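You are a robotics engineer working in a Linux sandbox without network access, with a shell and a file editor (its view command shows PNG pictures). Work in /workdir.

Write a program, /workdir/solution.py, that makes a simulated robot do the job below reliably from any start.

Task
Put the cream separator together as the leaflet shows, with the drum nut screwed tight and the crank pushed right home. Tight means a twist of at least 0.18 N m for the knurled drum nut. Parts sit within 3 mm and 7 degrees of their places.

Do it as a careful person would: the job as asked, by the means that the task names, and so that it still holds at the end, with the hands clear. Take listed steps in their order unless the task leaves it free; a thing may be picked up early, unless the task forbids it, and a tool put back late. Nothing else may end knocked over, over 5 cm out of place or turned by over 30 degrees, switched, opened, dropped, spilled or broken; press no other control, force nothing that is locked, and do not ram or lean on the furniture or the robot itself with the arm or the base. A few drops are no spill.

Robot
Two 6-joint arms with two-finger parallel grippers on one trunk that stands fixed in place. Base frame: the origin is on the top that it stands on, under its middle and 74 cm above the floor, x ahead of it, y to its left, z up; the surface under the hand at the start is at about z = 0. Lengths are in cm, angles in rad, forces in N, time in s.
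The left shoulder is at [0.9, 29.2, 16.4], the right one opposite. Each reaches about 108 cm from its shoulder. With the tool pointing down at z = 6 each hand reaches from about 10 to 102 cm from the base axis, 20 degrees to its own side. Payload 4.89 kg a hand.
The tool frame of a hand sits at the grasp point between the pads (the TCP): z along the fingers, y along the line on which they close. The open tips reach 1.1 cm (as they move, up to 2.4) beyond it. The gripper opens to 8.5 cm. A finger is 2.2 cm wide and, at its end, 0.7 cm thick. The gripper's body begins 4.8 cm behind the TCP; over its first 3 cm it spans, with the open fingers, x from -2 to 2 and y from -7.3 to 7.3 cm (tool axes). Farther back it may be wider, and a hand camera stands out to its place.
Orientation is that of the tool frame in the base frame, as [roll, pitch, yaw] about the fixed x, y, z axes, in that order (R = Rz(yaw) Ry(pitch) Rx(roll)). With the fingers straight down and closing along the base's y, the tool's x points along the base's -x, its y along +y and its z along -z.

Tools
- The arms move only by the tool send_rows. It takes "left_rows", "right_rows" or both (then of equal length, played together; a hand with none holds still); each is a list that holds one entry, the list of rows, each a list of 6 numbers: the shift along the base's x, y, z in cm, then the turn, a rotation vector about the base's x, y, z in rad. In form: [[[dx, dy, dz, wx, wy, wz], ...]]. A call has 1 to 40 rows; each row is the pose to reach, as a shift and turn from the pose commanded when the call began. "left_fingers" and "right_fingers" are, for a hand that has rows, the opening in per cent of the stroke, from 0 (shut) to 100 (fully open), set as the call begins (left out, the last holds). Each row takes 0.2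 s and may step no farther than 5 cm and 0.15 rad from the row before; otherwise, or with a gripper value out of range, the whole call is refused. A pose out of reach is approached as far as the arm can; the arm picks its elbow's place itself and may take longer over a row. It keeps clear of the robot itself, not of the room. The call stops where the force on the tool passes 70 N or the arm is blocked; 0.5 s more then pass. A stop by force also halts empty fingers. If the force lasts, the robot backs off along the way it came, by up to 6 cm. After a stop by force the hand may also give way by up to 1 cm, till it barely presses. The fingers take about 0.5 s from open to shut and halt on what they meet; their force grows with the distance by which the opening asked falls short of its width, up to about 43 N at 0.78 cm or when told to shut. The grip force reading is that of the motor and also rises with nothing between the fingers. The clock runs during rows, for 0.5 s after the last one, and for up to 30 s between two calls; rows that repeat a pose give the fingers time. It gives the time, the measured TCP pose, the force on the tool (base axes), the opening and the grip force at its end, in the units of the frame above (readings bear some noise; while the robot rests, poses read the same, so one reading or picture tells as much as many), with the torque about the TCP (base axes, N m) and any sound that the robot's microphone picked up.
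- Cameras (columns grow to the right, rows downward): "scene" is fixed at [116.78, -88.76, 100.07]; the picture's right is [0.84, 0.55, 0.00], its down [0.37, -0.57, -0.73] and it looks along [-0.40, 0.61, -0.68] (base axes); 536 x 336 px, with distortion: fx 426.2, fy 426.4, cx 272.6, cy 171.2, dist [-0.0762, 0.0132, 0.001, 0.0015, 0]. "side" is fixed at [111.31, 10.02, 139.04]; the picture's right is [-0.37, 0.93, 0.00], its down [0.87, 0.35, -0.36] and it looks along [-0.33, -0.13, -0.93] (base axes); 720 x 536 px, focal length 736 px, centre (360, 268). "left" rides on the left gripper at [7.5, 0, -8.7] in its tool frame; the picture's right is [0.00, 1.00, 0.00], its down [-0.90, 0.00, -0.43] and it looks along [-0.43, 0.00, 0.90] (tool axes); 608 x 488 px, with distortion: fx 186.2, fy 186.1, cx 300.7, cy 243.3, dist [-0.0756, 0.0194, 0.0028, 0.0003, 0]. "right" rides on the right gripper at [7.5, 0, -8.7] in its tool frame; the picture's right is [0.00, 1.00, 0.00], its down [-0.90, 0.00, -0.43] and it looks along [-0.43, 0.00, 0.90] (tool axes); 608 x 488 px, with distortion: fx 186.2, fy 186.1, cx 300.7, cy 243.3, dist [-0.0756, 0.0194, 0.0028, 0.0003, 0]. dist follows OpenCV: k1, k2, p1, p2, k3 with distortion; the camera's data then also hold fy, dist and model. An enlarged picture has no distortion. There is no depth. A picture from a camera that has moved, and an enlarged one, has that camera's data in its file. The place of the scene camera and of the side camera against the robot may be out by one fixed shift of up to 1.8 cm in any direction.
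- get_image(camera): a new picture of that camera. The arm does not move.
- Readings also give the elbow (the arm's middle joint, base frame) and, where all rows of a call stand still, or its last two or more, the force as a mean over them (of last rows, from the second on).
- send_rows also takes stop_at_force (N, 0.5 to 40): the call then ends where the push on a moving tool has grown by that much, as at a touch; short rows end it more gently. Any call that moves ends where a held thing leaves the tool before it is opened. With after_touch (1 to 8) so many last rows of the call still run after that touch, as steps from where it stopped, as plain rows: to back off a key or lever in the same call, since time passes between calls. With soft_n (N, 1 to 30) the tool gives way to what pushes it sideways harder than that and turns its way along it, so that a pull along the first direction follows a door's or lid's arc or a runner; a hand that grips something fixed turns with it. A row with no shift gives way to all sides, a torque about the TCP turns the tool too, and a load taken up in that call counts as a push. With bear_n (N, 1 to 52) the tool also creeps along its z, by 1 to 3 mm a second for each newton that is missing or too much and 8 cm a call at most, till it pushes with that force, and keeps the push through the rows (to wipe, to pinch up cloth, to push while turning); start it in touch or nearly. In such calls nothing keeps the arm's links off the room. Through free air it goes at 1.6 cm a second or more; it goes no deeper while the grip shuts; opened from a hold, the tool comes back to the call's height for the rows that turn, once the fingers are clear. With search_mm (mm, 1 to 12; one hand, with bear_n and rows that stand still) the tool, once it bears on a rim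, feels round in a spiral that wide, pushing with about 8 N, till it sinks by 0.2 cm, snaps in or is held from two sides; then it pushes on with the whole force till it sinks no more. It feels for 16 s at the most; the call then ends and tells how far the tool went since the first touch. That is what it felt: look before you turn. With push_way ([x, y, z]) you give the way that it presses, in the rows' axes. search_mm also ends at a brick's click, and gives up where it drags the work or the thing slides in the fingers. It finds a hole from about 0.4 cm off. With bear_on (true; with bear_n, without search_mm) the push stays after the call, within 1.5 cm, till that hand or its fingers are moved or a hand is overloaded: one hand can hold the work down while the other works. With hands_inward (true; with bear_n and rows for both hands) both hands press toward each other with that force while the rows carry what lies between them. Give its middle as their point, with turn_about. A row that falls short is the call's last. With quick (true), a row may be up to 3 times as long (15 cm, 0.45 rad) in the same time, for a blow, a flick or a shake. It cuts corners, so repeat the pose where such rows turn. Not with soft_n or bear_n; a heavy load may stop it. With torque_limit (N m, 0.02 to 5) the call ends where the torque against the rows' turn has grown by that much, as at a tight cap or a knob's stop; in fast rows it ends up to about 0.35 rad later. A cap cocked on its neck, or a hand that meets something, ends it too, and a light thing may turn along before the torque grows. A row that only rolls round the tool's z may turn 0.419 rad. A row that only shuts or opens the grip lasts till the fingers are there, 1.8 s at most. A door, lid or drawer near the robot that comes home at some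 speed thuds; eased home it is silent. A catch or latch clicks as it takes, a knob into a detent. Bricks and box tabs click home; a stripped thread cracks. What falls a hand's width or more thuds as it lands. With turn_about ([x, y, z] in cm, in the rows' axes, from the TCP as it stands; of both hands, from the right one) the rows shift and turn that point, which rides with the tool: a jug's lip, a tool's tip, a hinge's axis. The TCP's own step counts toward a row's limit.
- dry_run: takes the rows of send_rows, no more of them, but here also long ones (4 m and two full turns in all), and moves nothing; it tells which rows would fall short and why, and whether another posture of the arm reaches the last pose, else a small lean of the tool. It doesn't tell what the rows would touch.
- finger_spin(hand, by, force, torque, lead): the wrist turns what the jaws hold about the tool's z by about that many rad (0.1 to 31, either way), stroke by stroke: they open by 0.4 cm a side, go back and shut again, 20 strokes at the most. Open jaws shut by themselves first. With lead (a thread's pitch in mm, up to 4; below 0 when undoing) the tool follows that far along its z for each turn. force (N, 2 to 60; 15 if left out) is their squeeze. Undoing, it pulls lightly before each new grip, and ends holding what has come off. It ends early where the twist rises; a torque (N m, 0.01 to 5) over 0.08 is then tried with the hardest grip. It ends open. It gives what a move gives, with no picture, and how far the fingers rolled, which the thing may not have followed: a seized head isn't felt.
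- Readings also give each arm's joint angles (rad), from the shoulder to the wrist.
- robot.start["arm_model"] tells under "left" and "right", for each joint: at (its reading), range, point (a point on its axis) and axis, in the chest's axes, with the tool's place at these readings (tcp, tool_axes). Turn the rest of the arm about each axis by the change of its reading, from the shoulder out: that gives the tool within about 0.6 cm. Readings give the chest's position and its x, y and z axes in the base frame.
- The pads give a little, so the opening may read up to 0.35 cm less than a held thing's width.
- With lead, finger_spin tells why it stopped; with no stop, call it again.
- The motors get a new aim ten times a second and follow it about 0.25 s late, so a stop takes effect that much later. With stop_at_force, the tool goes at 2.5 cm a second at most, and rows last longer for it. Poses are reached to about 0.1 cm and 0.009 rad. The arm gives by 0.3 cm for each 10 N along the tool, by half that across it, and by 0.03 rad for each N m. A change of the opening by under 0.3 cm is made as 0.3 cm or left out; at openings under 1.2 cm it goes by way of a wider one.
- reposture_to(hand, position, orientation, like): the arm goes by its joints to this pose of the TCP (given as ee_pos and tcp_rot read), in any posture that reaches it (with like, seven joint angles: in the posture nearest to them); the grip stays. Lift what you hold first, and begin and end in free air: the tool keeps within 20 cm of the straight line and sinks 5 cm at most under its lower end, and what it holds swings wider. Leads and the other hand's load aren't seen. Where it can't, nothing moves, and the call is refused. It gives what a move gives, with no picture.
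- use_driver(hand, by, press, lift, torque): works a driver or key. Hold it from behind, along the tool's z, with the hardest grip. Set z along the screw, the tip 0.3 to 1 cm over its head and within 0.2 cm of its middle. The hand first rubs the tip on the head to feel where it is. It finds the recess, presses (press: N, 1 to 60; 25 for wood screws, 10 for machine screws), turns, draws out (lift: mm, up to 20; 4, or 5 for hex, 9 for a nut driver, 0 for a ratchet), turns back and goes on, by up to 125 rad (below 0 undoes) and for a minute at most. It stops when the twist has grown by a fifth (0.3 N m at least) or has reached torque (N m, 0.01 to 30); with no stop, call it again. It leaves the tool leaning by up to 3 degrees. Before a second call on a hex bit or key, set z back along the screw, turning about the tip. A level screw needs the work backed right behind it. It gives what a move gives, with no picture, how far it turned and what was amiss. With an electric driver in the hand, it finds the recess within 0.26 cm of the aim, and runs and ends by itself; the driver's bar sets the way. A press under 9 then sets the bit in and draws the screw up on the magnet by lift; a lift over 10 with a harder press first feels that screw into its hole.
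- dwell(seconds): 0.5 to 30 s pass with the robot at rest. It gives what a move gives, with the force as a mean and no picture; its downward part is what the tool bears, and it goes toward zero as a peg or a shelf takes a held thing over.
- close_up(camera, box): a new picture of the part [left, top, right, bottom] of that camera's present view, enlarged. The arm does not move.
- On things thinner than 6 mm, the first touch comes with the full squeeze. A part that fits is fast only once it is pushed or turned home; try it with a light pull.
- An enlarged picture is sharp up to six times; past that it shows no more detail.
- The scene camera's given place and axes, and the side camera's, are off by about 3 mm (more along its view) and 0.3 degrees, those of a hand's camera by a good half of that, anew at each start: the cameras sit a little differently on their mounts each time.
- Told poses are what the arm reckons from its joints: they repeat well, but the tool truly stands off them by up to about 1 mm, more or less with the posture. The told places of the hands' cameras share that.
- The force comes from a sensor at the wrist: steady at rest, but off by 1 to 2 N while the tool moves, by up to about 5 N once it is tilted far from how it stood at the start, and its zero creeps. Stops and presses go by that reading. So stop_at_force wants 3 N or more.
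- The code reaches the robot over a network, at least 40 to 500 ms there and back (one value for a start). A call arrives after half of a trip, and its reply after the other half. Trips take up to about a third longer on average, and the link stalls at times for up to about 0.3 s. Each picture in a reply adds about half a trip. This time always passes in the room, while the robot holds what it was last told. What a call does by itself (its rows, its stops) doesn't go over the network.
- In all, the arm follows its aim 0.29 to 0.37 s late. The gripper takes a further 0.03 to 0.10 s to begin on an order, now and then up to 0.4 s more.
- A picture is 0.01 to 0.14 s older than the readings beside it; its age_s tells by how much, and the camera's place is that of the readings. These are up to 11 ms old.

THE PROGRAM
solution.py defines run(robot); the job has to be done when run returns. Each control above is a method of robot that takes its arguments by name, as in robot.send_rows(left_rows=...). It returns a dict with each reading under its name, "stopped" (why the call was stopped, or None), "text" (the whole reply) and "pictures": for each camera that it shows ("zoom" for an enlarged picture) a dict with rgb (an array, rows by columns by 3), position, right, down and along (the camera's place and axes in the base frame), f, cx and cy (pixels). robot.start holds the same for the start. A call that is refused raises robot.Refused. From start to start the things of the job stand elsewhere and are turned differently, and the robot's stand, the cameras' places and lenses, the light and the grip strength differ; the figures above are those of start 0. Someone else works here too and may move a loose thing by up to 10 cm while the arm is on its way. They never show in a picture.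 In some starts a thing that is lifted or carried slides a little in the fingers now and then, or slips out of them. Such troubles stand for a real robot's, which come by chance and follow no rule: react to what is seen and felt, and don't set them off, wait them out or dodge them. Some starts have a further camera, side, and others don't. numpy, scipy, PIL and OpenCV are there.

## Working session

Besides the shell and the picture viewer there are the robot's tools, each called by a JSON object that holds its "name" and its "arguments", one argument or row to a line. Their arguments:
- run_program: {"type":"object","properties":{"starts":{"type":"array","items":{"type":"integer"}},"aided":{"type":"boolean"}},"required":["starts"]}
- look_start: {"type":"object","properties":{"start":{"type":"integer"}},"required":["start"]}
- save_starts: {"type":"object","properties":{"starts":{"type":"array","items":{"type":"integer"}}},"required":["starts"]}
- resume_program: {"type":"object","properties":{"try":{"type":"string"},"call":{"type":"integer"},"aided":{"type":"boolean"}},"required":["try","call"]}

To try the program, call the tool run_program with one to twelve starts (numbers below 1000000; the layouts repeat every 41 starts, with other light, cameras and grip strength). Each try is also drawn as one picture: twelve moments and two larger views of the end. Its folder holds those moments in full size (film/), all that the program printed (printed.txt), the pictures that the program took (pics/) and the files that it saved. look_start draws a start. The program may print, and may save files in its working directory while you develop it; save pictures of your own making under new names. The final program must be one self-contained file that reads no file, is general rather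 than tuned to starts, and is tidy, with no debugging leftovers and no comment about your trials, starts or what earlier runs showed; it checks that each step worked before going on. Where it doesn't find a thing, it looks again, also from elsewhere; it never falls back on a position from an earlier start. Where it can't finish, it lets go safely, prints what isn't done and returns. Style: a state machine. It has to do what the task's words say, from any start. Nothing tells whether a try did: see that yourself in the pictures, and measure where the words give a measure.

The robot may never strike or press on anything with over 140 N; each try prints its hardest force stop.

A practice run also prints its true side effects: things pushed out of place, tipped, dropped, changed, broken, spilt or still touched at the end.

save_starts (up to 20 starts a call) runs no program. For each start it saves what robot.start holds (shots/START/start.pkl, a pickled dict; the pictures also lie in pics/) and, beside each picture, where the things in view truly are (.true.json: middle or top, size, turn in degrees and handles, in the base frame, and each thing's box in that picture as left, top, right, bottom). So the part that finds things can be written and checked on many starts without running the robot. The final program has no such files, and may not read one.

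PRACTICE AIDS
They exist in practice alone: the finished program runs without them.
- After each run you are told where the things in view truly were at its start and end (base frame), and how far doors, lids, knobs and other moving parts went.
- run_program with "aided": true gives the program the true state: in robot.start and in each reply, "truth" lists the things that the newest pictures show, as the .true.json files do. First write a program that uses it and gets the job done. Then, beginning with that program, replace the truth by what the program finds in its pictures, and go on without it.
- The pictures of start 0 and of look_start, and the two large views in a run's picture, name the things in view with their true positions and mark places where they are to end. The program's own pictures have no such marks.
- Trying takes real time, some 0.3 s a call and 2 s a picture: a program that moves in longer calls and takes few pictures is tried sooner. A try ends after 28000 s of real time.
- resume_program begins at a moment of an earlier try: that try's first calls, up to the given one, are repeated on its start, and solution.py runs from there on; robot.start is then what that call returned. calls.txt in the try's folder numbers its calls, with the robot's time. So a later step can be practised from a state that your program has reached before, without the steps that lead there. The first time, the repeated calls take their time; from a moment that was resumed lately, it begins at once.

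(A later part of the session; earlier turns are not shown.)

```bash
cd /workdir/dev; sed -n 290,530p h_job.py; cat z_dev.py y_skip.py y_seat.py lg.sh mk.sh
```

```text
            return self.retry("no way to it")
        if not self.measure(thing):
            self.loose.remove(thing)
            return self.retry("it isn't where it was")
        self.plan = self.best_grasp(self.hand, thing)
        if self.on_pedestal(thing) and (self.plan is None or thing.pose.tilt < TIPPED):
            return State.TIP
        return State.GRIP if self.plan else self.retry("no way to take it")

    def tip(self):
        """Presses the seal's rim off its pedestal, so that the far side rises and a finger fits inside it."""
        hand, ring = self.hand, self.target
        ring.pose = upright(np.r_[ring.pose.p[:2], LEVELS[2]])
        pinch = self.best_grasp(hand, ring)
        if pinch is None:
            return self.retry("no way to take it")
        high = pinch.tool(Z * tip_reach(0.5) + X * 1.1 * np.sign(-pinch.tool.R[2, 0])) - ring.pose.p
        ring.pose = upright(ring.pose.p, heading(-high))
        press, out = plan_grasp(self.space(without=ring), ring, ON_RIM), ring.pose.R[:, 0]
        if press is None or not self.reach_for(press, ring):
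            self.shunned.append(pinch.tool.R)
            return self.retry("no way to tip it")
        hand.play([press.tool.shifted((0.4 * out - 0.9 * Z) * share) for share in np.arange(1, 9) / 8], stop_at_force=4.0)
        hand.move(hand.pose.shifted(Z * 3), step=1.5)
        ring.pose = ring.pose.shifted(0.2 * out).turned(turn(np.cross(Z, out) * 0.28))
        self.plan, self.tries = pinch, self.tries + 1
        return State.APPROACH if self.tries < TRIES else State.FINISH

    def grip(self):
        """Takes the thing and lifts it clear."""
        hand, thing, plan = self.hand, self.target, self.plan
        self.loose.remove(thing)
        reached = self.reach_for(plan, thing)
        if reached:
            hand.fingers(plan.grip.ask)
        if not reached or not self.holds():
            if reached:
                self.let_go(4)
            self.loose.append(thing)
            self.shunned.append(plan.tool.R)
            return self.retry("the fingers missed it")
        hand.held, hand.hold = thing, hand.pose.inv() @ plan.tool @ plan.hold
        hand.move(hand.pose.shifted(Z * 2.5), step=1.0)
        return State.CARRY if self.holds() else self.lost()

    def carry(self):
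        """Brings the part before its place, if it can go there as it is held."""
        hand, step = self.hand, self.step
        plan = plan_seating(self.space(), self.plan.grip, hand.hold, step, self.machine.pose, hand.joints)
        if plan is None:
            return State.SET_DOWN
        self.plan = plan
        arrived = self.travel(plan.tool.shifted(self.way * (step.travel - step.drop + 0.5)), joints=plan.joints)
        if not self.holds():
            return self.lost()
        return State.AIM if arrived else State.SET_DOWN

    def set_down(self):
        """Puts the part on a free spot, to take it anew."""
        hand, thing = self.hand, self.hand.held
        plan = self.best_set_down()
        if plan is None or not self.travel(plan.tool.shifted(Z * 2), joints=plan.joints):
            return State.FINISH if self.holds() else self.lost()
        aimed = plan.tool @ hand.hold
        if not self.holds() or not self.see_load():
            return self.lost()
        hand.creep((aimed @ hand.hold.inv()).shifted(-Z * 0.4), Z, force=3.0)
        thing.pose = hand.load
        self.let_go(5)
        self.loose.append(thing)
        return self.retry("put down to be taken anew")

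    def see_load(self):
        """Looks how the held thing sits in the fingers. Tells whether it shows there."""
        hand, thing = self.hand, self.hand.held
        views, best = [hand.look(hand.load(thing.shape.hull), 0.9)], Fit(hand.load)
        tool, pads = hand.pose, hand.pose(Z * (tip_reach(hand.opening) - 0.5))
        for shift, angle in [(0, 0), (0.6, 0), (0, 0.2), (0, -0.2), (1.2, 0), (0.6, 0.4), (0.6, -0.4)]:
            start = hand.load.shifted(-Z * shift).turned(turn(tool.R[:, 1] * angle), pads)
            fit = fit_shape(thing.shape, start, views, (0.3, 0.1, 0.2, 0.04, 0.1, 0.06), frame=tool.R)
            best = fit if fit.support > best.support + 0.03 else best
            if best.support > SEEN * 1.5:
                break
        hand.hold = tool.inv() @ best.pose
        return best.support > SEEN * 0.8

    def aim(self):
        """Looks at the part and the machine, and sets the part right before its place."""
        hand, step, machine = self.hand, self.step, self.machine
        if not self.see_load():
            return State.SET_DOWN
        top = machine.points[np.linalg.norm(machine.points - hand.load.p, axis=1) < 16]
        fit = fit_shape(machine.shape, machine.pose, [hand.look(top, 0.5)], (0.25, 0.25, 0.03, 0, 0, 0.01),
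                        [(hand.held.shape, hand.load)])
        if fit.support > SEEN * 0.7:
            machine.pose = fit.pose
        seat = machine.pose @ step.seat.shifted(step.way * step.drop)
        spin = heading(seat.R.T @ hand.load.R[:, 0])
        spin -= wrap(spin, step.part.period) if step.part.period else 0.0
        goal = seat @ Pose(R=turn(Z * spin)) @ hand.hold.inv()
        if np.linalg.norm(rotvec_of(goal.R @ self.plan.tool.R.T)) > 0.15:
            return State.CARRY
        self.plan.tool = goal
        return State.INSERT

    def short(self):
        """How far the held part is from where it is to be let go."""
        return float((self.hand.load.p - (self.plan.tool @ self.hand.hold).p) @ self.way)

    def insert(self):
        """Lowers the part by feel, and presses it home."""
        hand, step, way = self.hand, self.step, self.way
        goal = self.plan.tool.shifted(-way * 0.25)
        hand.creep(goal, way, [step.mouth - step.drop + 0.25])
        if step.part is drum and 0.3 < self.short() < 1.2:
            self.turn_onto_spindle()
        elif self.short() > 0.3 and self.holds():
            hand.bear(-way, 8, search_mm=3)
            if self.short() > 0.3:
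                hand.creep(goal.shifted(hand.pose.p - goal.p - way * ((hand.pose.p - goal.p) @ way)), way, force=6.0)
        if not self.holds():
            return self.lost()
        if self.short() > 0.3:
            hand.move(hand.pose.shifted(way * (step.travel - step.drop - self.short())), step=1.5)
            self.misses += 1
            print(f"{step.part.name}: it doesn't go on")
            return State.AIM if self.misses % 3 else State.SET_DOWN
        if step.press:
            hand.bear(-way, step.press)
        return State.TIGHTEN if step.part is nut else State.RELEASE

    def turn_onto_spindle(self):
        """Turns the drum bottom under a light push till its square socket drops onto the spindle."""
        hand = self.hand
        for _ in range(6):
            start = hand.pose
            hand.play([start.turned(turn(-Z * 0.04 * (i + 1))) for i in range(8)], bear_n=5, torque_limit=0.1)
            if self.short() < 0.65 or not self.holds():
                break
        hand.move(hand.pose.turned(turn(Z * 0.05)))
        hand.bear(-Z, 8)

    def tighten(self):
        """Starts the nut on its thread, then spins it down till it is tight."""
        hand, start = self.hand, self.hand.pose
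        hand.play([start.turned(turn(-Z * 0.14 * (i + 1))) for i in range(27)], bear_n=5, torque_limit=0.15)
        for _ in range(5):
            reply = self.link.call("finger_spin", hand=hand.side, by=14, force=25, torque=TIGHT, lead=THREAD)
            if "torque asked" in reply["text"]:
                break
        hand.held = None
        hand.move(hand.pose.shifted(Z * 3), step=2.0)
        return State.CHECK

    def release(self):
        self.let_go(5)
        return State.PUSH_HOME if self.step.part is crank else State.CHECK

    def push_home(self):
        """Pushes the crank onto its shaft with the shut fingers."""
        hand, way = self.hand, self.way
        hub = (self.machine.pose @ self.step.seat)(X * 2.4)
        space, options = self.space(), []
        for lean, flip in itertools.product((0.0, 0.4, 0.8), (1, -1)):
            along, across = unit(-Z - way * np.tan(lean)), flip * np.cross(Z, way)
            R = np.c_[np.cross(across, along), across, along]
            corner = np.array([-1.1 * np.sign(R[:, 0] @ way), 0, tip_reach(0) - 0.4 * (lean == 0)])
            tool = Pose(hub - R @ corner, R)
            posture = space.posture(tool, [way * 4])
            if posture and space.gripper_room(tool, 0.0) > 0.5:
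                options.append(Plan(posture[1] + abs(lean - 0.4), tool, posture[0]))
        plan = min(options, key=lambda option: option.cost, default=None)
        self.loose.append(Thing(crank, self.machine.pose @ self.step.seat.shifted(X * self.step.drop)))
        arrived = plan and self.travel(plan.tool.shifted(way * (self.step.drop + 1.2)), 0.0, plan.joints)
        self.loose.pop()
        if arrived:
            hand.creep(plan.tool.shifted(-way * 0.5), way, [1.5], force=5.0)
            for force in (10, 20, 30, 40, 50):
                hand.bear(-way, force)
            hand.move(hand.pose.shifted(way * 2), step=1.5)
        return State.CHECK

    def sits(self, views):
        """Whether the pictures show the part in its place, rather than what it would hide there."""
        step, machine = self.step, self.machine
        free = np.r_[0.08 + 0.15 * step.way, 0.02, 0.02, 0.03 * bool(step.part.period)]
        seat = machine.pose @ step.seat
        fit = fit_shape(step.part.shape, seat, views, free, [(machine.shape, machine.pose)], frame=machine.pose.R)
        bare, covered = (fit_shape(machine.shape, machine.pose, views, np.zeros(6), others, (0.06,))
                         for others in ([], [(step.part.shape, fit.pose)]))
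        hidden = (bare.support * bare.count - covered.support * covered.count) / max(bare.count - covered.count, 30)
        return (fit.support > max(SEEN * 0.8, hidden) and np.linalg.norm(fit.pose.p - seat.p) < 0.28
                and np.linalg.norm(rotvec_of(fit.pose.R @ seat.R.T)) < 0.1)

    def next_step(self):
        self.machine.shape = self.machine.shape.joined(self.step.part.shape, self.step.seat)
        self.done, self.tries, self.misses, self.shunned = self.done + 1, 0, 0, []
        return State.CHOOSE if self.done < len(STEPS) else State.FINISH

    def check(self):
        """Looks whether the part that was just let go sits in its place."""
        view = self.hand.look((self.machine.pose @ self.step.seat)(self.step.part.shape.hull), 1.2)
        return self.next_step() if self.sits([view]) else State.INSPECT

    def inspect(self):
        """Looks from several sides whether the part is on the machine, in its place or out of it."""
        step, machine, views = self.step, self.machine, []
        seat = machine.pose @ step.seat
        outline = np.vstack([seat.shifted(self.way * out)(step.part.shape.hull) for out in (0, step.travel)])
        over = np.r_[seat.p[:2], max(machine.top, outline[:, 2].max()) + 4]
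        for yaw in (0, 1.6, -1.6):
            if self.travel(pointing_down(over, yaw), 8.5):
                views.append(self.hand.look(outline, 1.5))
        if self.sits(views):
            return self.next_step()
        others = [(machine.shape, machine.pose)]
        fits = [fit_shape(step.part.shape, seat.shifted(self.way * out), views, (0.3, 0.3, 0.3, 0.1, 0.1, 0.05), others)
                for out in np.arange(0.3, step.travel, 0.6)]
        fit = max(fits, key=lambda fit: fit.support * ((fit.pose.p - seat.p) @ self.way > -0.2))
        if fit.support > SEEN * 1.2 and (fit.pose.p - seat.p) @ self.way > -0.2:
            self.loose.append(Thing(step.part, fit.pose, fit.support))
        return self.retry("it doesn't sit in its place")

    def finish(self):
        """Lets go of what is held, takes the hands away and tells what isn't done."""
        hand = self.hand
        if hand.held:
            lowest = hand.load(hand.held.shape.hull)[:, 2].min()
            hand.creep(hand.pose.shifted(-Z * lowest), Z, force=3.0)
            self.let_go(6)
        self.travel(self.parking(hand))
        left = [step.part.name for step in STEPS[self.done:]]
        print("Not put on: " + ", ".join(left) if left else "The separator is put together.")
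        return State.END


def run(robot):
    Job(robot).run()


# ---- development logging (not part of the final program)
import time, pickle
def r2(v,n=2): return np.round(np.asarray(v,float),n).tolist()
def ps(P): return '%s y%.0f t%.1f'%(r2(P.p),np.degrees(P.yaw),np.degrees(P.tilt))
NAMES={'stand':'separator stand','seal':'drum seal','distributor':'milk distributor','hood':'drum hood','float':'milk float','stopper':'milk stopper','crank':'separator crank'}
SHAPES={id(p.shape):p.name for p in PARTS+FIXTURES+[stand]}
DEV={'job':None,'n':0,'state':'','truth':[]}
_fit=fit_shape
def fit_shape(shape,pose,views,free,others=(),*a,**k):
    f=_fit(shape,pose,views,free,others,*a,**k)
    if not isinstance(views[0],TopView):
        name=SHAPES.get(id(shape),'machine'); m=f.pose(shape.middle)
        T=sorted([t for t in DEV['truth'] if t['name']==NAMES.get(name,name)],key=lambda t:np.linalg.norm(m-t['centre']))
        print('      fit %s s%.2f n%d d%s -> %s'%(name,f.support,f.count,r2(f.pose.p-pose.p),ps(f.pose)),('err %s t%s'%(r2(m-T[0]['centre']),T[0]['tilt']) if T else ''),'#%d'%DEV['n'])
        v=views[-1]; im=v.rgb[:,:,::-1].copy(); pts,_=seen_edges(shape,f.pose,v,others)
        for u,w in v.project(f.pose(pts)):
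            if abs(u)<5000 and abs(w)<5000: cv2.circle(im,(int(u*16),int(w*16)),14,(0,255,0),-1,cv2.LINE_AA,4)
        cv2.imwrite('o%03d_%s_%s.jpg'%(DEV['n'],DEV['state'],name.replace(' ','_')),im,[1,80]); DEV['n']+=1
    return f
_call=Link.call
def call(self,control,**a):
    r=_call(self,control,**a); DEV['calls']=DEV.get('calls',0)+1
    if r.get('truth'): DEV['truth']=r['truth']
    job=DEV['job']; h=job.hand
    opts={k:(r2(v) if not isinstance(v,str) else v) for k,v in a.items() if not k.endswith('_rows') and k not in('hand','push_way')}
    notes=[l[:230] for l in r['text'].split('\n') if not l.startswith(('clock','left_','right_','chest','stops so far','Nothing in')) and 'joints allow' not in l and 'changed by as much as was asked' not in l and l.strip()]
    if control!='close_up' and (notes or r['stopped'] or set(opts)-{'left_fingers','right_fingers'} or opts):
        print('    c%d %s %s -> %s w%.2f F%s T%s'%(DEV['calls'],control.replace('send_rows',''),str(opts).replace("'",''),r2(h.pose.p),h.opening,r2(h.force,1),r2(h.reading('torque'))),('load '+ps(h.load)) if h.held else '',' | '.join(notes))
    return r
Link.call=call
def logged(name):
    f=getattr(Job,name)
    def g(self):
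        DEV['job']=self; DEV['state']=name; t=time.process_time()
        print('%s %s %s t=%.0f c%d'%(name.upper(),STEPS[self.done].part.name if self.done<len(STEPS) else '',self.hand.side,self.link.last['clock'],DEV.get('calls',0)),flush=True)
        s=f(self)
        if name=='survey' and self.machine:
            for h in self.hands: print('   calib',h.side,r2(h.correction.p),r2(np.degrees(rotvec_of(h.correction.R))))
            print('   '+'; '.join('%s %s %.2f'%(t.part.name,ps(t.pose),t.support) for t in [self.machine]+self.fixtures+self.loose),'missing',[p.name for p in self.missing()])
            pickle.dump([(t.part.name,t.pose.p,t.pose.R,t.support) for t in [self.machine]+self.fixtures+self.loose],open('found.pkl','wb'))
        if name=='search': print('   '+'; '.join('%s %s %.2f'%(t.part.name,ps(t.pose),t.support) for t in self.loose if t.part is self.step.part),'missing',[p.name for p in self.missing()])
        if name in('choose','approach','carry') and self.plan: print('      plan',self.hand.side,'cost %.2f lean %.0f'%(self.plan.cost,np.degrees(lean_of(self.plan.tool))),r2(self.plan.tool.p),'j',r2(self.plan.joints,1),'cpu %.1f'%(time.process_time()-t))
        return s
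    setattr(Job,name,g)
for s_ in State:
    if s_ is not State.END: logged(s_.name.lower())

_survey=Job.survey
def survey(self):
    s=_survey(self); self.done=SKIP; return s
Job.survey=survey

def insert(self):
    DEV['state']='insert'
    hand, step, way = self.hand, self.step, self.way
    goal = self.plan.tool.shifted(-way * 0.8)
    hand.creep(goal, way, [step.mouth - step.drop + 0.8,0.8,1.2,0.4])
    if self.short()>0.7: hand.bear(-way, 8, search_mm=3)
    for f in (6,15,25):
        hand.bear(-way,f); print('SHORT',step.part.name,f,r2(self.short()),r2(self.machine.pose.inv()(hand.load.p)))
    hand.bear(-way,3); d=self.short()
    if step.part is not crank:
        for s in STEPS[self.done:-1]: s.seat=s.seat.shifted(Z*d)
    return State.RELEASE
Job.insert=insert
_sits=Job.sits
def sits(self,views):
    print('SITS',_sits(self,views)); return True
Job.sits=sits
#!/bin/bash
# lg.sh RUN [from-regex] [n]: compact log
f=/workdir/runs/$1/printed.txt
awk -v re="${2:-^SURVEY}" '$0~re{p=1} p' $f | grep -v -E "fingers: 100.0\} .*w8.[45].* T\[[^]]*\] *$|^RELEASE|^GRIP" | sed -E 's/ T\[[^]]*\]//; s/(left|right)_fingers/f/; s/stop_at_force/saf/; s/; the commanded pose is now.*//; s/, /,/g; s/^ +/ /' | cut -c1-${W:-190} | head -${3:-60}
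#!/bin/bash
# ./mk.sh [extra dev files]; no extras = the final program
cd /workdir/dev; cat a_geom.py b_parts.py b_table.py c_vis.py f_find.py d_arm.py e_hand.py g_plan.py h_job.py "$@" > /workdir/solution.py
python3 -m pyflakes /workdir/solution.py 2>/dev/null | head; python3 -c "import ast;ast.parse(open('/workdir/solution.py').read())"
```

```bash
cd /workdir/dev; W=220 ./lg.sh 028_start12 "^CHOOSE stopper" 140
```

```text
CHOOSE stopper left t=321 c143
 plan right cost 7.19 lean 12 [44.92,-20.68,3.75] j [0.3,0.2,2.3,2.5,1.8,0.6] cpu 0.7
APPROACH stopper right t=327 c144
 c145  {f: 49.41} -> [44.46,-19.75,8.32] w4.26 F[1.5,-1.3,-0.7]  
 fit stopper s0.60 n135 d[0.13,0.01,-0.53] -> [37.91,-18.77,0.7] y72 t85.8 err [0.18,0.01,-0.42] t89 #51
 fit stopper s0.46 n339 d[-0.09,0.11,0.38] -> [37.82,-18.65,1.08] y72 t87.9 err [0.09,0.09,-0.18] t89 #52
 plan right cost 6.86 lean 7 [44.92,-20.86,3.47] j [0.2,0.2,2.3,2.6,1.7,0.6] cpu 0.6
 c149  {f: 49.41} -> [44.69,-20.67,5.66] w4.26 F[1.0,-0.4,0.5]  
 c150  {saf: 4.0} -> [44.9,-20.8,3.46] w4.26 F[0.6,0.0,0.3]  
 c151  {f: 0.0} -> [44.91,-20.79,3.46] w3.46 F[0.6,-0.0,0.3]  
CARRY stopper right t=346 c152
 plan right cost 6.86 lean 7 [44.92,-20.86,3.47] j [0.2,0.2,2.3,2.6,1.7,0.6] cpu 0.0
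SET_DOWN stopper right t=346 c152
 fit stopper s0.40 n183 d[-0.04,0.04,-0.34] -> [65.6,5.1,2.5] y2 t87.9 err [0.13,-0.04,-0.26] t91 #53
 fit stopper s0.42 n177 d[-0.04,0.02,-0.03] -> [65.6,5.08,2.21] y2 t85.4 err [0.13,-0.06,-0.38] t91 #54
 fit stopper s0.35 n184 d[-0.09,-0.14,-0.39] -> [65.54,4.82,3.98] y2 t101.6 err [0.1,-0.25,0.32] t91 #55
 fit stopper s0.42 n174 d[-0.04,0.16,0.26] -> [65.61,5.02,1.58] y2 t79.7 err [0.1,-0.06,-0.65] t91 #56
 fit stopper s0.27 n180 d[-0.02,0.03,0.18] -> [65.61,5.09,1.82] y1 t93.4 err [0.09,-0.05,-1.3] t91 #57
 fit stopper s0.28 n185 d[-0.11,-0.12,-0.37] -> [65.51,4.66,4.92] y3 t109.2 err [0.09,-0.27,0.79] t91 #58
 fit stopper s0.31 n156 d[0.09,-0.14,0.11] -> [65.74,3.99,-0.56] y0 t65.7 err [0.15,-0.83,-1.92] t91 #59
 c155  {saf: 3.0} -> [65.43,-2.62,2.62] w3.46 F[0.8,-0.5,0.7] load [65.61,4.99,0.46] y-0 t89.7 
 c156  {f: 49.41} -> [65.43,-2.62,2.62] w4.22 F[0.5,-0.6,0.5] load [65.61,4.99,0.46] y-0 t89.7 
stopper: put down to be taken anew
CHOOSE stopper right t=358 c157
 plan right cost 2.74 lean 35 [65.59,-2.43,2.65] j [0.2,0.7,1.7,2.5,1.0,1.8] cpu 1.3
APPROACH stopper right t=358 c157
 c158  {f: 49.41} -> [65.62,-4.98,6.31] w4.22 F[0.1,-0.8,2.3]  
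 fit stopper s0.61 n172 d[0.1,0.2,-0.1] -> [65.7,5.19,0.37] y-1 t91.3 err [0.12,0.14,-0.32] t89 #60
 fit stopper s0.52 n369 d[-0.02,-0.03,0.1] -> [65.68,5.16,0.47] y-1 t90.1 err [0.11,0.11,-0.14] t89 #61
 plan right cost 2.81 lean 35 [65.53,-2.27,2.6] j [0.2,0.7,1.7,2.5,1.0,1.8] cpu 1.3
 c162  {f: 49.41} -> [65.46,-3.36,4.21] w4.22 F[-1.2,-1.3,1.8]  
 c163  {saf: 4.0} -> [65.55,-2.23,2.63] w4.22 F[-1.4,-0.9,1.5]  
 c164  {f: 0.0} -> [65.56,-2.25,2.62] w3.38 F[-2.0,-1.3,2.5]  
CARRY stopper right t=378 c165
 plan right cost 0.62 lean 55 [42.61,7.32,26.9] j [1.0,0.3,1.9,2.8,2.3,0.7] cpu 0.2
AIM stopper right t=386 c166
 fit stopper s0.45 n169 d[0.08,0.06,-0.06] -> [44.8,7.22,22.55] y88 t0.7 err [0.01,0.07,-0.1] t4 #62
 fit stopper s0.52 n134 d[0.47,0.06,0.61] -> [45.19,7.22,22.62] y86 t5.2 err [0.06,0.08,-0.04] t4 #63
 fit machine s0.29 n565 d[0.09,0.01,0.06] -> [44.87,7.25,0.14] y89 t0.0  #64
 c169  {saf: 4.0} -> [42.86,7.13,27.29] w3.38 F[1.2,-0.8,1.2] load [44.84,7.33,19.7] y89 t0.3 
 c170  {bear_n: 6.0} -> [42.84,7.1,27.28] w3.38 F[0.6,-1.1,4.6] load [44.84,7.32,19.69] y89 t0.5 
SHORT stopper 6 0.14 [0.07,0.03,19.55]
 c171  {bear_n: 15.0} -> [42.82,7.08,27.25] w3.38 F[-0.4,-0.7,12.8] load [44.87,7.34,19.68] y89 t1.0 
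SHORT stopper 15 0.13 [0.08,-0.0,19.54]
 c172  {bear_n: 25.0} -> [42.84,7.13,27.2] w3.38 F[-0.3,-1.2,22.6] load [44.99,7.38,19.65] y89 t1.6 
SHORT stopper 25 0.1 [0.13,-0.12,19.51]
 c173  {bear_n: 3.0} -> [42.95,7.12,27.25] w3.38 F[2.0,-0.6,6.8] load [44.95,7.33,19.66] y89 t0.5 
 c174  {f: 49.41} -> [42.94,7.13,27.25] w4.29 F[1.3,-1.2,-0.5] load [44.96,7.34,19.67] y89 t0.6 
CHECK stopper right t=404 c175
 fit stopper s0.57 n131 d[0.0,0.02,0.04] -> [44.87,7.28,19.71] y90 t0.6 err [0.21,-0.02,-0.04] t0 #65
 fit machine s0.03 n78 d[0.0,0.0,0.0] -> [44.87,7.25,0.14] y89 t0.0  #66
 fit machine s0.02 n66 d[0.0,0.0,0.0] -> [44.87,7.25,0.14] y89 t0.0  #67
SITS True
CHOOSE crank right t=404 c176
 plan right cost 15.10 lean 1 [45.46,-10.6,3.34] j [0.4,0.3,2.1,2.4,1.6,0.4] cpu 1.6
APPROACH crank right t=404 c176
 c177  {f: 40.0} -> [45.46,-10.58,8.51] w3.34 F[-0.4,-0.3,0.2]  
 fit crank s0.60 n284 d[0.11,0.08,-0.11] -> [45.56,-11.73,1.66] y90 t92.1 err [0.13,0.05,-0.01] t90 #68
 fit crank s0.54 n568 d[-0.0,-0.01,0.03] -> [45.56,-11.73,1.69] y90 t90.8 err [0.14,0.05,-0.04] t90 #69
 plan right cost 15.15 lean 1 [45.58,-10.55,3.29] j [0.4,0.3,2.1,2.4,1.6,0.4] cpu 1.5
 c181  {f: 40.0} -> [45.63,-10.57,6.08] w3.34 F[-0.4,-0.5,0.4]  
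 c182  {saf: 4.0} -> [45.64,-10.56,3.23] w3.34 F[-0.9,-0.2,0.7]  
 c183  {f: 0.0} -> [45.64,-10.55,3.25] w2.39 F[-0.7,-0.4,1.0]  
CARRY crank right t=427 c184
 plan right cost 15.15 lean 1 [45.58,-10.55,3.29] j [0.4,0.3,2.1,2.4,1.6,0.4] cpu 0.0
SET_DOWN crank right t=427 c184
 fit crank s0.56 n280 d[-0.03,0.08,0.07] -> [68.03,-1.91,3.19] y90 t87.9 err [0.12,0.08,0.01] t89 #70
 c187  {saf: 3.0} -> [68.24,-0.85,2.47] w2.39 F[0.5,-0.9,0.2] load [68.09,-2.02,1.03] y90 t89.8 
 c188  {f: 40.0} -> [68.24,-0.85,2.46] w3.46 F[0.4,-0.9,0.4] load [68.09,-2.02,1.02] y90 t89.8 
crank: put down to be taken anew
CHOOSE crank right t=442 c189
 plan left cost 6.22 lean 45 [63.04,4.27,2.73] j [0.1,0.7,1.9,2.6,0.8,1.8] cpu 2.9
APPROACH crank left t=450 c190
 c191  {f: 35.29} -> [63.02,8.0,6.51] w3.08 F[0.6,-0.2,-2.5]  
 fit crank s0.47 n340 d[-0.21,-0.12,0.07] -> [67.88,-2.14,1.1] y90 t88.5 err [-0.12,-0.04,-0.01] t90 #71
 c193  {} -> [72.06,6.51,5.55] w3.08 F[1.3,0.9,-1.8]  the left upper arm leant on something,up to 97 N | hardest press of base,trunk or arm so far: 76 N | stopped in row 8 (left hand): the arm was blocked (upper arm on s
 c194  {} -> [67.94,9.34,5.55] w3.08 F[1.4,0.1,-1.0]  hardest press of base,trunk or arm so far: 76 N
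 fit crank s0.44 n659 d[-0.0,0.0,-0.01] -> [67.88,-2.13,1.1] y90 t89.3 err [-0.12,-0.03,0.04] t90 #72
 plan left cost 6.13 lean 45 [62.87,4.21,2.68] j [0.1,0.7,1.9,2.7,0.8,1.7] cpu 2.0
 c196  {f: 35.29} -> [62.83,6.18,4.6] w3.08 F[1.6,0.3,-1.6]  hardest press of base,trunk or arm so far: 76 N
 c197  {saf: 4.0} -> [62.88,4.18,2.68] w3.08 F[1.2,-0.5,-1.6]  hardest press of base,trunk or arm so far: 76 N
 c198  {f: 0.0} -> [62.88,4.19,2.69] w2.01 F[1.0,-0.1,-1.5]  hardest press of base,trunk or arm so far: 76 N
 c199  {} -> [62.88,4.15,5.18] w2.01 F[2.0,-0.1,-2.9] load [67.88,-2.17,3.58] y90 t89.3 hardest press of base,trunk or arm so far: 76 N
CARRY crank left t=470 c199
 plan left cost 6.13 lean 45 [62.87,4.21,2.68] j [0.1,0.7,1.9,2.7,0.8,1.7] cpu 0.0
SET_DOWN crank left t=470 c199
 c200  {} -> [62.33,-0.35,7.02] w2.01 F[-1.3,0.5,-0.3] load [68.96,1.38,2.48] y179 t72.6 hardest press of base,trunk or arm so far: 76 N
 fit crank s0.50 n322 d[-0.06,0.03,0.11] -> [68.89,1.4,2.59] y178 t72.3 err [-0.09,0.03,-0.03] t72 #73
 c202  {saf: 3.0} -> [62.5,-0.64,4.87] w2.01 F[-1.9,0.4,-0.6] load [69.06,1.13,0.44] y180 t72.5 the left forearm leant on something,up to 30 N | hardest press of base,trunk or arm so far: 76 N
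 c203  {f: 35.29} -> [62.54,-0.61,4.86] w2.96 F[-1.9,0.7,-0.2] load [69.09,1.17,0.42] y-180 t72.7 the left forearm leant on something,up to 30 N | hardest press of base,trunk or arm so far: 76 N
 c204  {} -> [61.33,-4.16,7.85] w2.96 F[-1.6,-0.2,0.5]  the left forearm leant on something,up to 24 N | hardest press of base,trunk or arm so far: 76 N
crank: put down to be taken anew
CHOOSE crank left t=486 c204
 plan left cost 1.95 lean 23 [69.29,1.13,3.35] j [0.4,1.0,0.9,1.5,1.4,0.3] cpu 1.3
APPROACH crank left t=486 c204
 c205  {f: 35.29} -> [71.48,1.14,8.47] w2.96 F[0.6,0.9,-0.6]  the left upper arm leant on something,up to 13 N | hardest press of base,trunk or arm so far: 76 N
 fit crank s0.11 n226 d[-0.02,-0.94,-0.0] -> [69.04,0.2,0.44] y171 t65.3 err [-1.7,1.94,1.59] t95 #74
crank: it isn't where it was
 plan left cost 1.95 lean 23 [69.29,1.13,3.35] j [0.4,1.0,0.9,1.5,1.4,0.3] cpu 0.2
CHOOSE crank left t=493 c206
 plan left cost 1.95 lean 23 [69.29,1.13,3.35] j [0.4,1.0,0.9,1.5,1.4,0.3] cpu 0.0
SEARCH crank left t=493 c206
 c207  {f: 100.0} -> [56.96,32.04,42.04] w8.51 F[0.2,-0.2,-1.0]  the left upper arm leant on something,up to 10 N | hardest press of base,trunk or arm so far: 76 N
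 c212  {f: 100.0} -> [53.01,8.96,42.02] w8.51 F[0.1,-0.1,-0.1]  hardest press of base,trunk or arm so far: 76 N
 crank [70.28,1.01,0.58] y-107 t94.9 0.41 missing []
CHOOSE crank left t=501 c216
 plan left cost 7.76 lean 44 [64.09,-2.59,2.81] j [0.7,1.0,1.0,1.6,2.2,-1.1] cpu 2.2
APPROACH crank left t=501 c216
 c217  {f: 35.29} -> [63.16,-6.73,7.15] w2.96 F[-0.9,0.4,0.1]  hardest press of base,trunk or arm so far: 76 N
 fit crank s0.47 n343 d[0.12,0.0,-0.01] -> [70.4,1.01,0.57] y-108 t94.8 err [-0.08,0.03,-0.1] t95 #75
 fit crank s0.47 n343 d[0.0,0.0,-0.0] -> [70.4,1.01,0.57] y-108 t94.8 err [-0.08,0.03,-0.11] t95 #76
 plan left cost 14.39 lean 5 [63.97,-3.22,2.69] j [0.5,0.8,1.3,2.0,1.6,-1.4] cpu 1.1
 c219  {f: 35.29} -> [64.17,-3.32,5.18] w2.96 F[-0.6,-0.2,-0.7]  hardest press of base,trunk or arm so far: 76 N
 c220  {saf: 4.0} -> [63.97,-3.2,2.66] w2.96 F[-0.5,0.2,0.5]  hardest press of base,trunk or arm so far: 76 N
 c221  {f: 0.0} -> [64.02,-3.21,2.68] w2.01 F[2.4,-0.0,0.3]  hardest press of base,trunk or arm so far: 76 N
 c222  {} -> [63.98,-3.21,5.14] w2.01 F[-0.1,0.0,-2.0] load [70.36,1.01,3.02] y-108 t94.9 hardest press of base,trunk or arm so far: 76 N
CARRY crank left t=527 c222
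 plan left cost 14.39 lean 5 [63.97,-3.22,2.69] j [0.5,0.8,1.3,2.0,1.6,-1.4] cpu 0.0
SET_DOWN crank left t=527 c222
 c223  {} -> [67.32,2.54,5.07] w2.01 F[0.2,-0.1,-1.6] load [59.78,0.75,3.33] y53 t89.0 hardest press of base,trunk or arm so far: 76 N
 c224  {} -> [68.02,3.84,5.0] w2.01 F[0.2,0.6,-1.2] load [63.06,-2.08,3.16] y90 t89.7 hardest press of base,trunk or arm so far: 76 N
 fit crank s0.57 n305 d[-0.24,0.01,-0.0] -> [62.83,-2.07,3.15] y89 t89.7 err [-0.13,-0.01,0.07] t90 #77
 c226  {saf: 3.0} -> [68.21,4.07,2.67] w2.01 F[0.8,0.1,0.7] load [63.11,-1.98,1.04] y90 t90.3 hardest press of base,trunk or arm so far: 76 N
 c227  {f: 35.29} -> [68.21,4.06,2.67] w3.04 F[0.6,0.0,0.3] load [63.11,-1.99,1.04] y90 t90.3 hardest press of base,trunk or arm so far: 76 N
 c228  {} -> [68.12,4.3,7.67] w3.04 F[-0.5,-0.2,-1.5]  hardest press of base,trunk or arm so far: 76 N
crank: put down to be taken anew
CHOOSE crank left t=545 c228
 plan left cost 6.49 lean 45 [68.1,4.35,2.73] j [0.1,0.7,1.7,2.5,0.8,1.7] cpu 2.6
APPROACH crank left t=545 c228
 c229  {f: 35.29} -> [68.16,8.12,6.51] w3.04 F[0.9,0.1,-1.5]  hardest press of base,trunk or arm so far: 76 N
 fit crank s0.48 n340 d[0.02,-0.04,0.05] -> [63.13,-2.02,1.09] y90 t88.9 err [-0.08,-0.02,0.05] t90 #78
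 c231  {} -> [63.81,8.39,6.51] w3.04 F[0.2,-0.1,-1.8]  hardest press of base,trunk or arm so far: 76 N
 fit crank s0.47 n660 d[-0.01,-0.01,-0.01] -> [63.12,-2.03,1.09] y90 t89.2 err [-0.09,-0.02,0.05] t90 #79
 plan left cost 6.53 lean 45 [68.13,4.31,2.72] j [0.1,0.7,1.7,2.5,0.8,1.7] cpu 1.8
 c233  {f: 35.29} -> [68.16,6.3,4.77] w3.04 F[0.5,0.7,-1.8]  hardest press of base,trunk or arm so far: 76 N
 c234  {saf: 4.0} -> [68.16,4.32,2.72] w3.04 F[0.8,0.5,-1.8]  hardest press of base,trunk or arm so far: 76 N
 c235  {f: 0.0} -> [68.16,4.33,2.69] w2.01 F[0.4,0.7,-0.1]  hardest press of base,trunk or arm so far: 76 N
 c236  {} -> [68.19,4.3,5.23] w2.01 F[1.5,0.2,-2.8] load [63.14,-2.06,3.66] y90 t88.9 hardest press of base,trunk or arm so far: 76 N
CARRY crank left t=566 c236
 plan left cost 6.53 lean 45 [68.13,4.31,2.72] j [0.1,0.7,1.7,2.5,0.8,1.7] cpu 0.0
```

```bash
cd /workdir; ls runs/028_start12 | head -30; ls runs/028_start12/film; tail -30 runs/028_start12/calls.txt | cut -c1-200; ls pics
```

```text
calls.txt
film
film.png
found.pkl
o000_approach_steel_spout.jpg
o001_approach_steel_spout.jpg
o002_approach_steel_spout.jpg
o003_aim_steel_spout.jpg
o004_aim_steel_spout.jpg
o005_aim_steel_spout.jpg
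o006_aim_steel_spout.jpg
o007_aim_steel_spout.jpg
o008_aim_steel_spout.jpg
o009_aim_steel_spout.jpg
o010_aim_stand.jpg
o011_check_steel_spout.jpg
o012_check_stand.jpg
o013_check_stand.jpg
o014_approach_cream_spout.jpg
o015_approach_cream_spout.jpg
o016_approach_cream_spout.jpg
o017_aim_cream_spout.jpg
o018_aim_machine.jpg
o019_check_cream_spout.jpg
o020_check_machine.jpg
o021_check_machine.jpg
o022_approach_float_chamber.jpg
o023_approach_float_chamber.jpg
o024_approach_float_chamber.jpg
o025_aim_float_chamber.jpg
00_0s.png
01_34s.png
02_58s.png
03_115s.png
04_147s.png
05_184s.png
06_222s.png
07_282s.png
08_351s.png
09_438s.png
10_521s.png
11_642s.png
230 551.1 s close_up
231 554.1 s send_rows
232 554.3 s close_up
233 558.8 s send_rows
234 561.9 s send_rows
235 563.5 s send_rows
236 565.5 s send_rows
237 572.3 s send_rows
238 575.8 s send_rows
239 576.0 s close_up
240 579.2 s send_rows
241 580.8 s send_rows
242 582.7 s send_rows
243 589.7 s send_rows
244 594.0 s send_rows
245 601.5 s send_rows
246 607.4 s send_rows
247 607.5 s close_up
248 611.2 s send_rows
249 611.4 s close_up
250 616.5 s send_rows
251 619.7 s send_rows
252 621.3 s send_rows
253 623.3 s send_rows
254 629.6 s send_rows
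255 629.8 s close_up
256 632.8 s send_rows
257 634.4 s send_rows
258 636.4 s send_rows
259 641.5 s send_rows
leaflet0.png
m.png
m1.png
m2.png
m_side0.png
m_side1.png
ov0.png
ov1.png
ov2.png
ov3.png
ov4.png
```

View /workdir/runs/028_start12/film/09_438s.png

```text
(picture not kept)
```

View /workdir/pics/leaflet0.png

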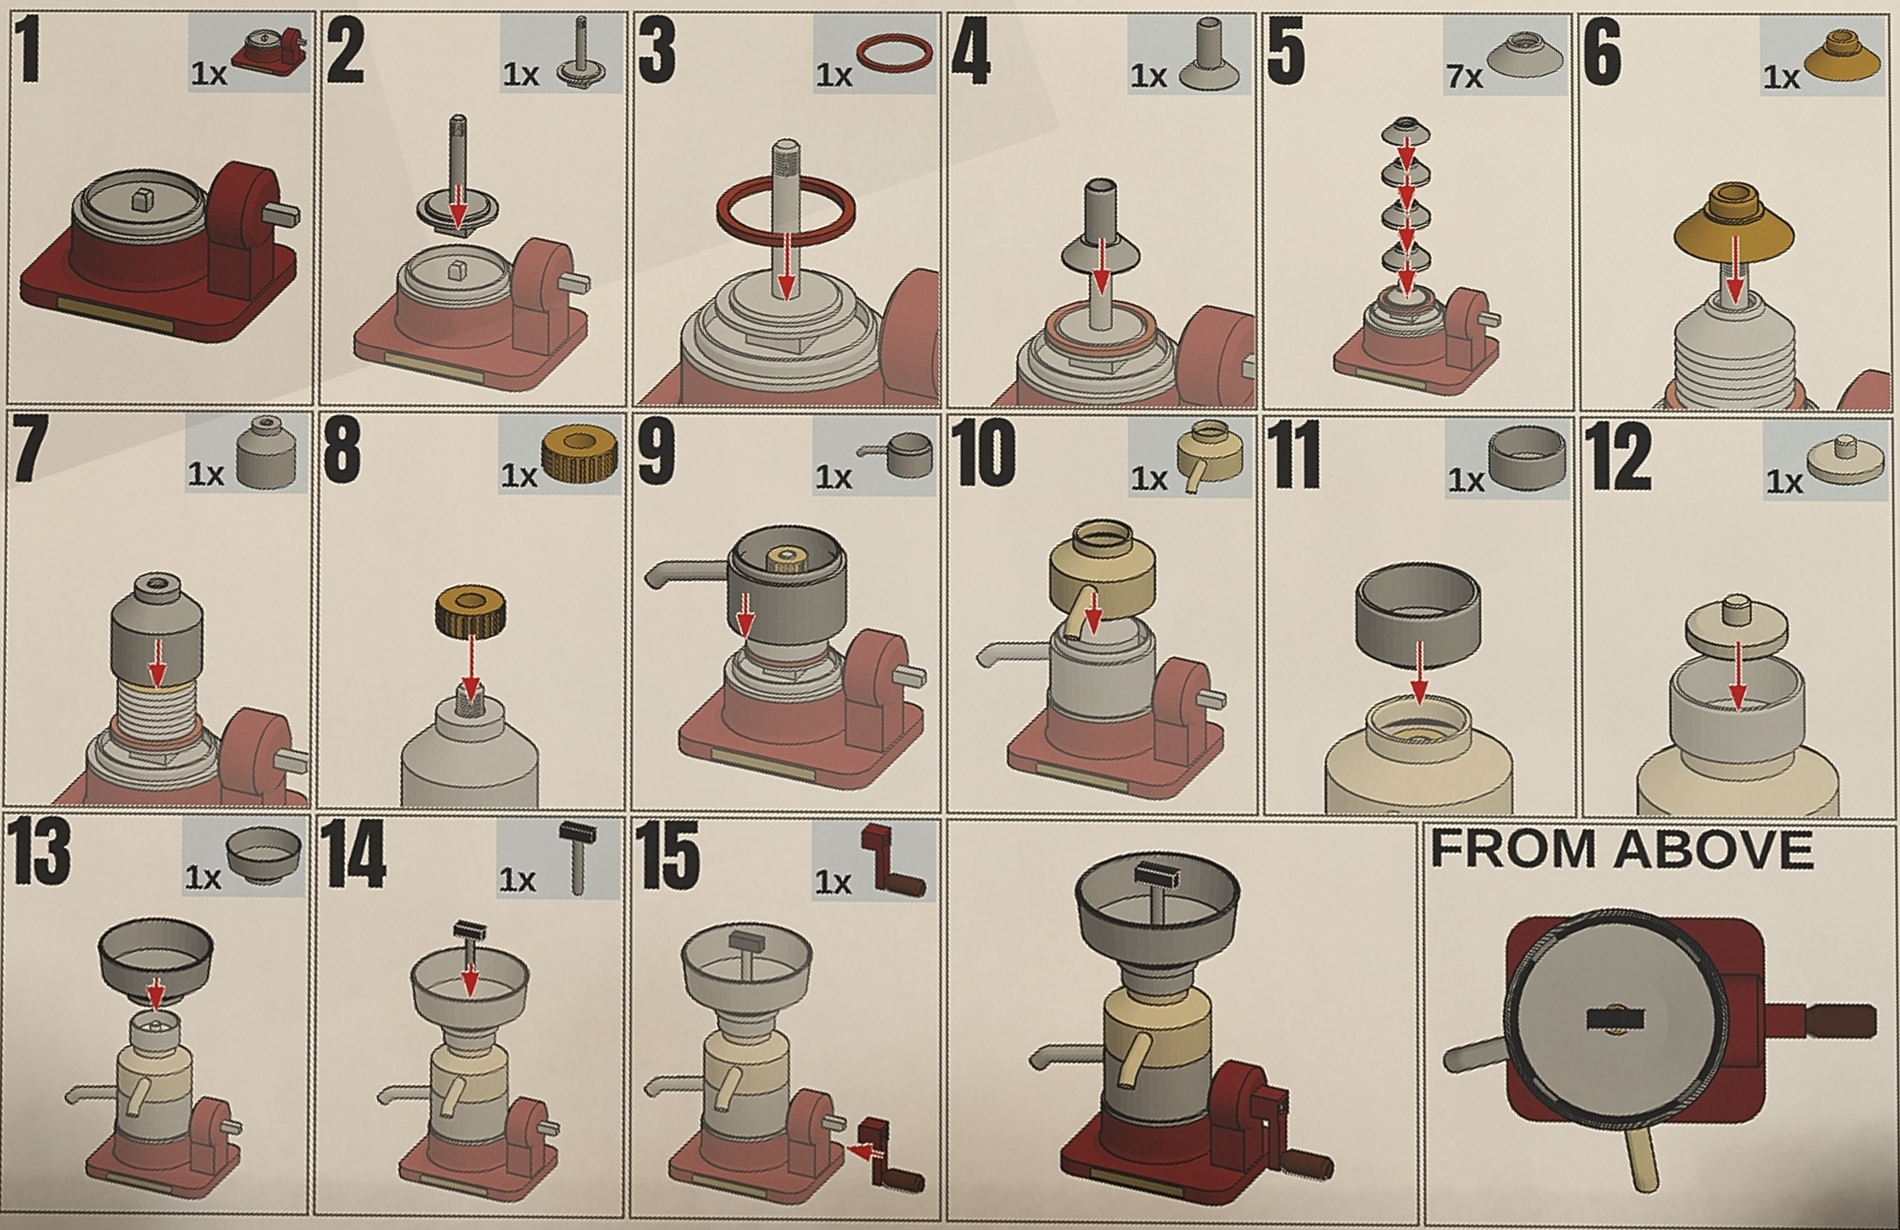

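```bash
cd /workdir; grep -n "leant" runs/0*/printed.txt | cut -c1-420 | head -12; grep -c . runs/028_start0/printed.txt; grep -E "^CHOOSE|leaflet \[" runs/028_start12/printed.txt | head -1 | cut -c1-600
```

```text
runs/011_start13/printed.txt:4:[66, 44, 14] [65.98, 43.96, 14.03] [-0.258, 0.332, 0.0, 1.726, 2.059, 1.573, -0.255] None [0.0, 0.1, -0.3] ["left joints allow a turn about the tool's z of: [2.793, -3.316]", 'the left upper arm leant on something, up to 5 N']
runs/028_start0/printed.txt:230:    c174  {left_fingers: 35.29} -> [72.86, 21.33, 7.8] w3.11 F[-0.1, -0.1, 1.8] T[0.05, -0.12, 0.03]  the left upper arm leant on something, up to 8 N
runs/028_start0/printed.txt:235:    c178  {left_fingers: 35.29} -> [73.32, 21.44, 5.18] w3.11 F[0.0, -0.3, 1.9] T[0.1, -0.16, 0.0]  the left upper arm leant on something, up to 27 N
runs/028_start12/printed.txt:271:    c193  {} -> [72.06, 6.51, 5.55] w3.08 F[1.3, 0.9, -1.8] T[-0.25, 0.23, -0.06]  the left upper arm leant on something, up to 97 N | hardest press of base, trunk or arm so far: 76 N | stopped in row 8 (left hand): the arm was blocked (upper arm on something outside); the commanded pose is now the measured one
runs/028_start12/printed.txt:285:    c202  {stop_at_force: 3.0} -> [62.5, -0.64, 4.87] w2.01 F[-1.9, 0.4, -0.6] T[-0.04, -0.16, -0.17] load [69.06, 1.13, 0.44] y180 t72.5 the left forearm leant on something, up to 30 N | hardest press of base, trunk or arm so far: 76 N
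runs/028_start12/printed.txt:286:    c203  {left_fingers: 35.29} -> [62.54, -0.61, 4.86] w2.96 F[-1.9, 0.7, -0.2] T[-0.01, -0.22, -0.21] load [69.09, 1.17, 0.42] y-180 t72.7 the left forearm leant on something, up to 30 N | hardest press of base, trunk or arm so far: 76 N
runs/028_start12/printed.txt:287:    c204  {} -> [61.33, -4.16, 7.85] w2.96 F[-1.6, -0.2, 0.5] T[0.01, -0.11, -0.13]  the left forearm leant on something, up to 24 N | hardest press of base, trunk or arm so far: 76 N
runs/028_start12/printed.txt:292:    c205  {left_fingers: 35.29} -> [71.48, 1.14, 8.47] w2.96 F[0.6, 0.9, -0.6] T[-0.15, 0.11, 0.09]  the left upper arm leant on something, up to 13 N | hardest press of base, trunk or arm so far: 76 N
runs/028_start12/printed.txt:299:    c207  {left_fingers: 100.0} -> [56.96, 32.04, 42.04] w8.51 F[0.2, -0.2, -1.0] T[0.02, 0.01, 0.01]  the left upper arm leant on something, up to 10 N | hardest press of base, trunk or arm so far: 76 N
runs/028_start12/printed.txt:350:    c243  {left_fingers: 35.29} -> [70.07, -0.99, 11.42] w2.96 F[0.8, 0.5, -0.5] T[-0.08, 0.12, 0.06]  the left upper arm leant on something, up to 78 N | hardest press of base, trunk or arm so far: 76 N | stopped in row 20 (left hand): the arm was blocked (upper arm on something outside); the commanded pose is now the measured one
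runs/028_start12/printed.txt:356:    c244  {left_fingers: 35.29} -> [69.95, -1.07, 11.39] w2.96 F[0.6, 0.6, -0.6] T[-0.09, 0.09, 0.07]  the left upper arm leant on something, up to 73 N | hardest press of base, trunk or arm so far: 76 N | stopped in row 4 (left hand): the arm was blocked (upper arm on something outside); the commanded pose is now the measured one
302
   stand [44.93, 7.28, 0.03] y89 t0.0 0.41; leaflet [29.86, -14.79, 0.0] y0 t0.0 0.37; mat [50.59, 39.53, 0.02] y0 t0.0 0.35; tray [34.48, -25.26, 0.09] y0 t0.0 0.48; pedestal [34.48, -25.26, 0.09] y0 t0.0 1.00; seal [34.46, -25.25, 1.81] y-0 t0.3 0.73; cone disc [51.27, -16.81, 1.68] y-0 t0.1 0.67; cone disc [51.28, -25.22, 1.7] y-0 t0.4 0.67; hood [34.41, -8.41, 0.83] y1 t0.3 0.67; cone disc [59.68, -25.2, 1.69] y0 t0.2 0.67; drum bottom [30.67, -35.86, 0.92] y-0 t0.5 0.66; cone disc [51.3, -33.64, 1.7] y-0 t0.4 0.66; cone disc [59.68, -16.8, 1.66] y-0 t0.5 0.64; crank [45.45, -11.81, 1.76] 
```

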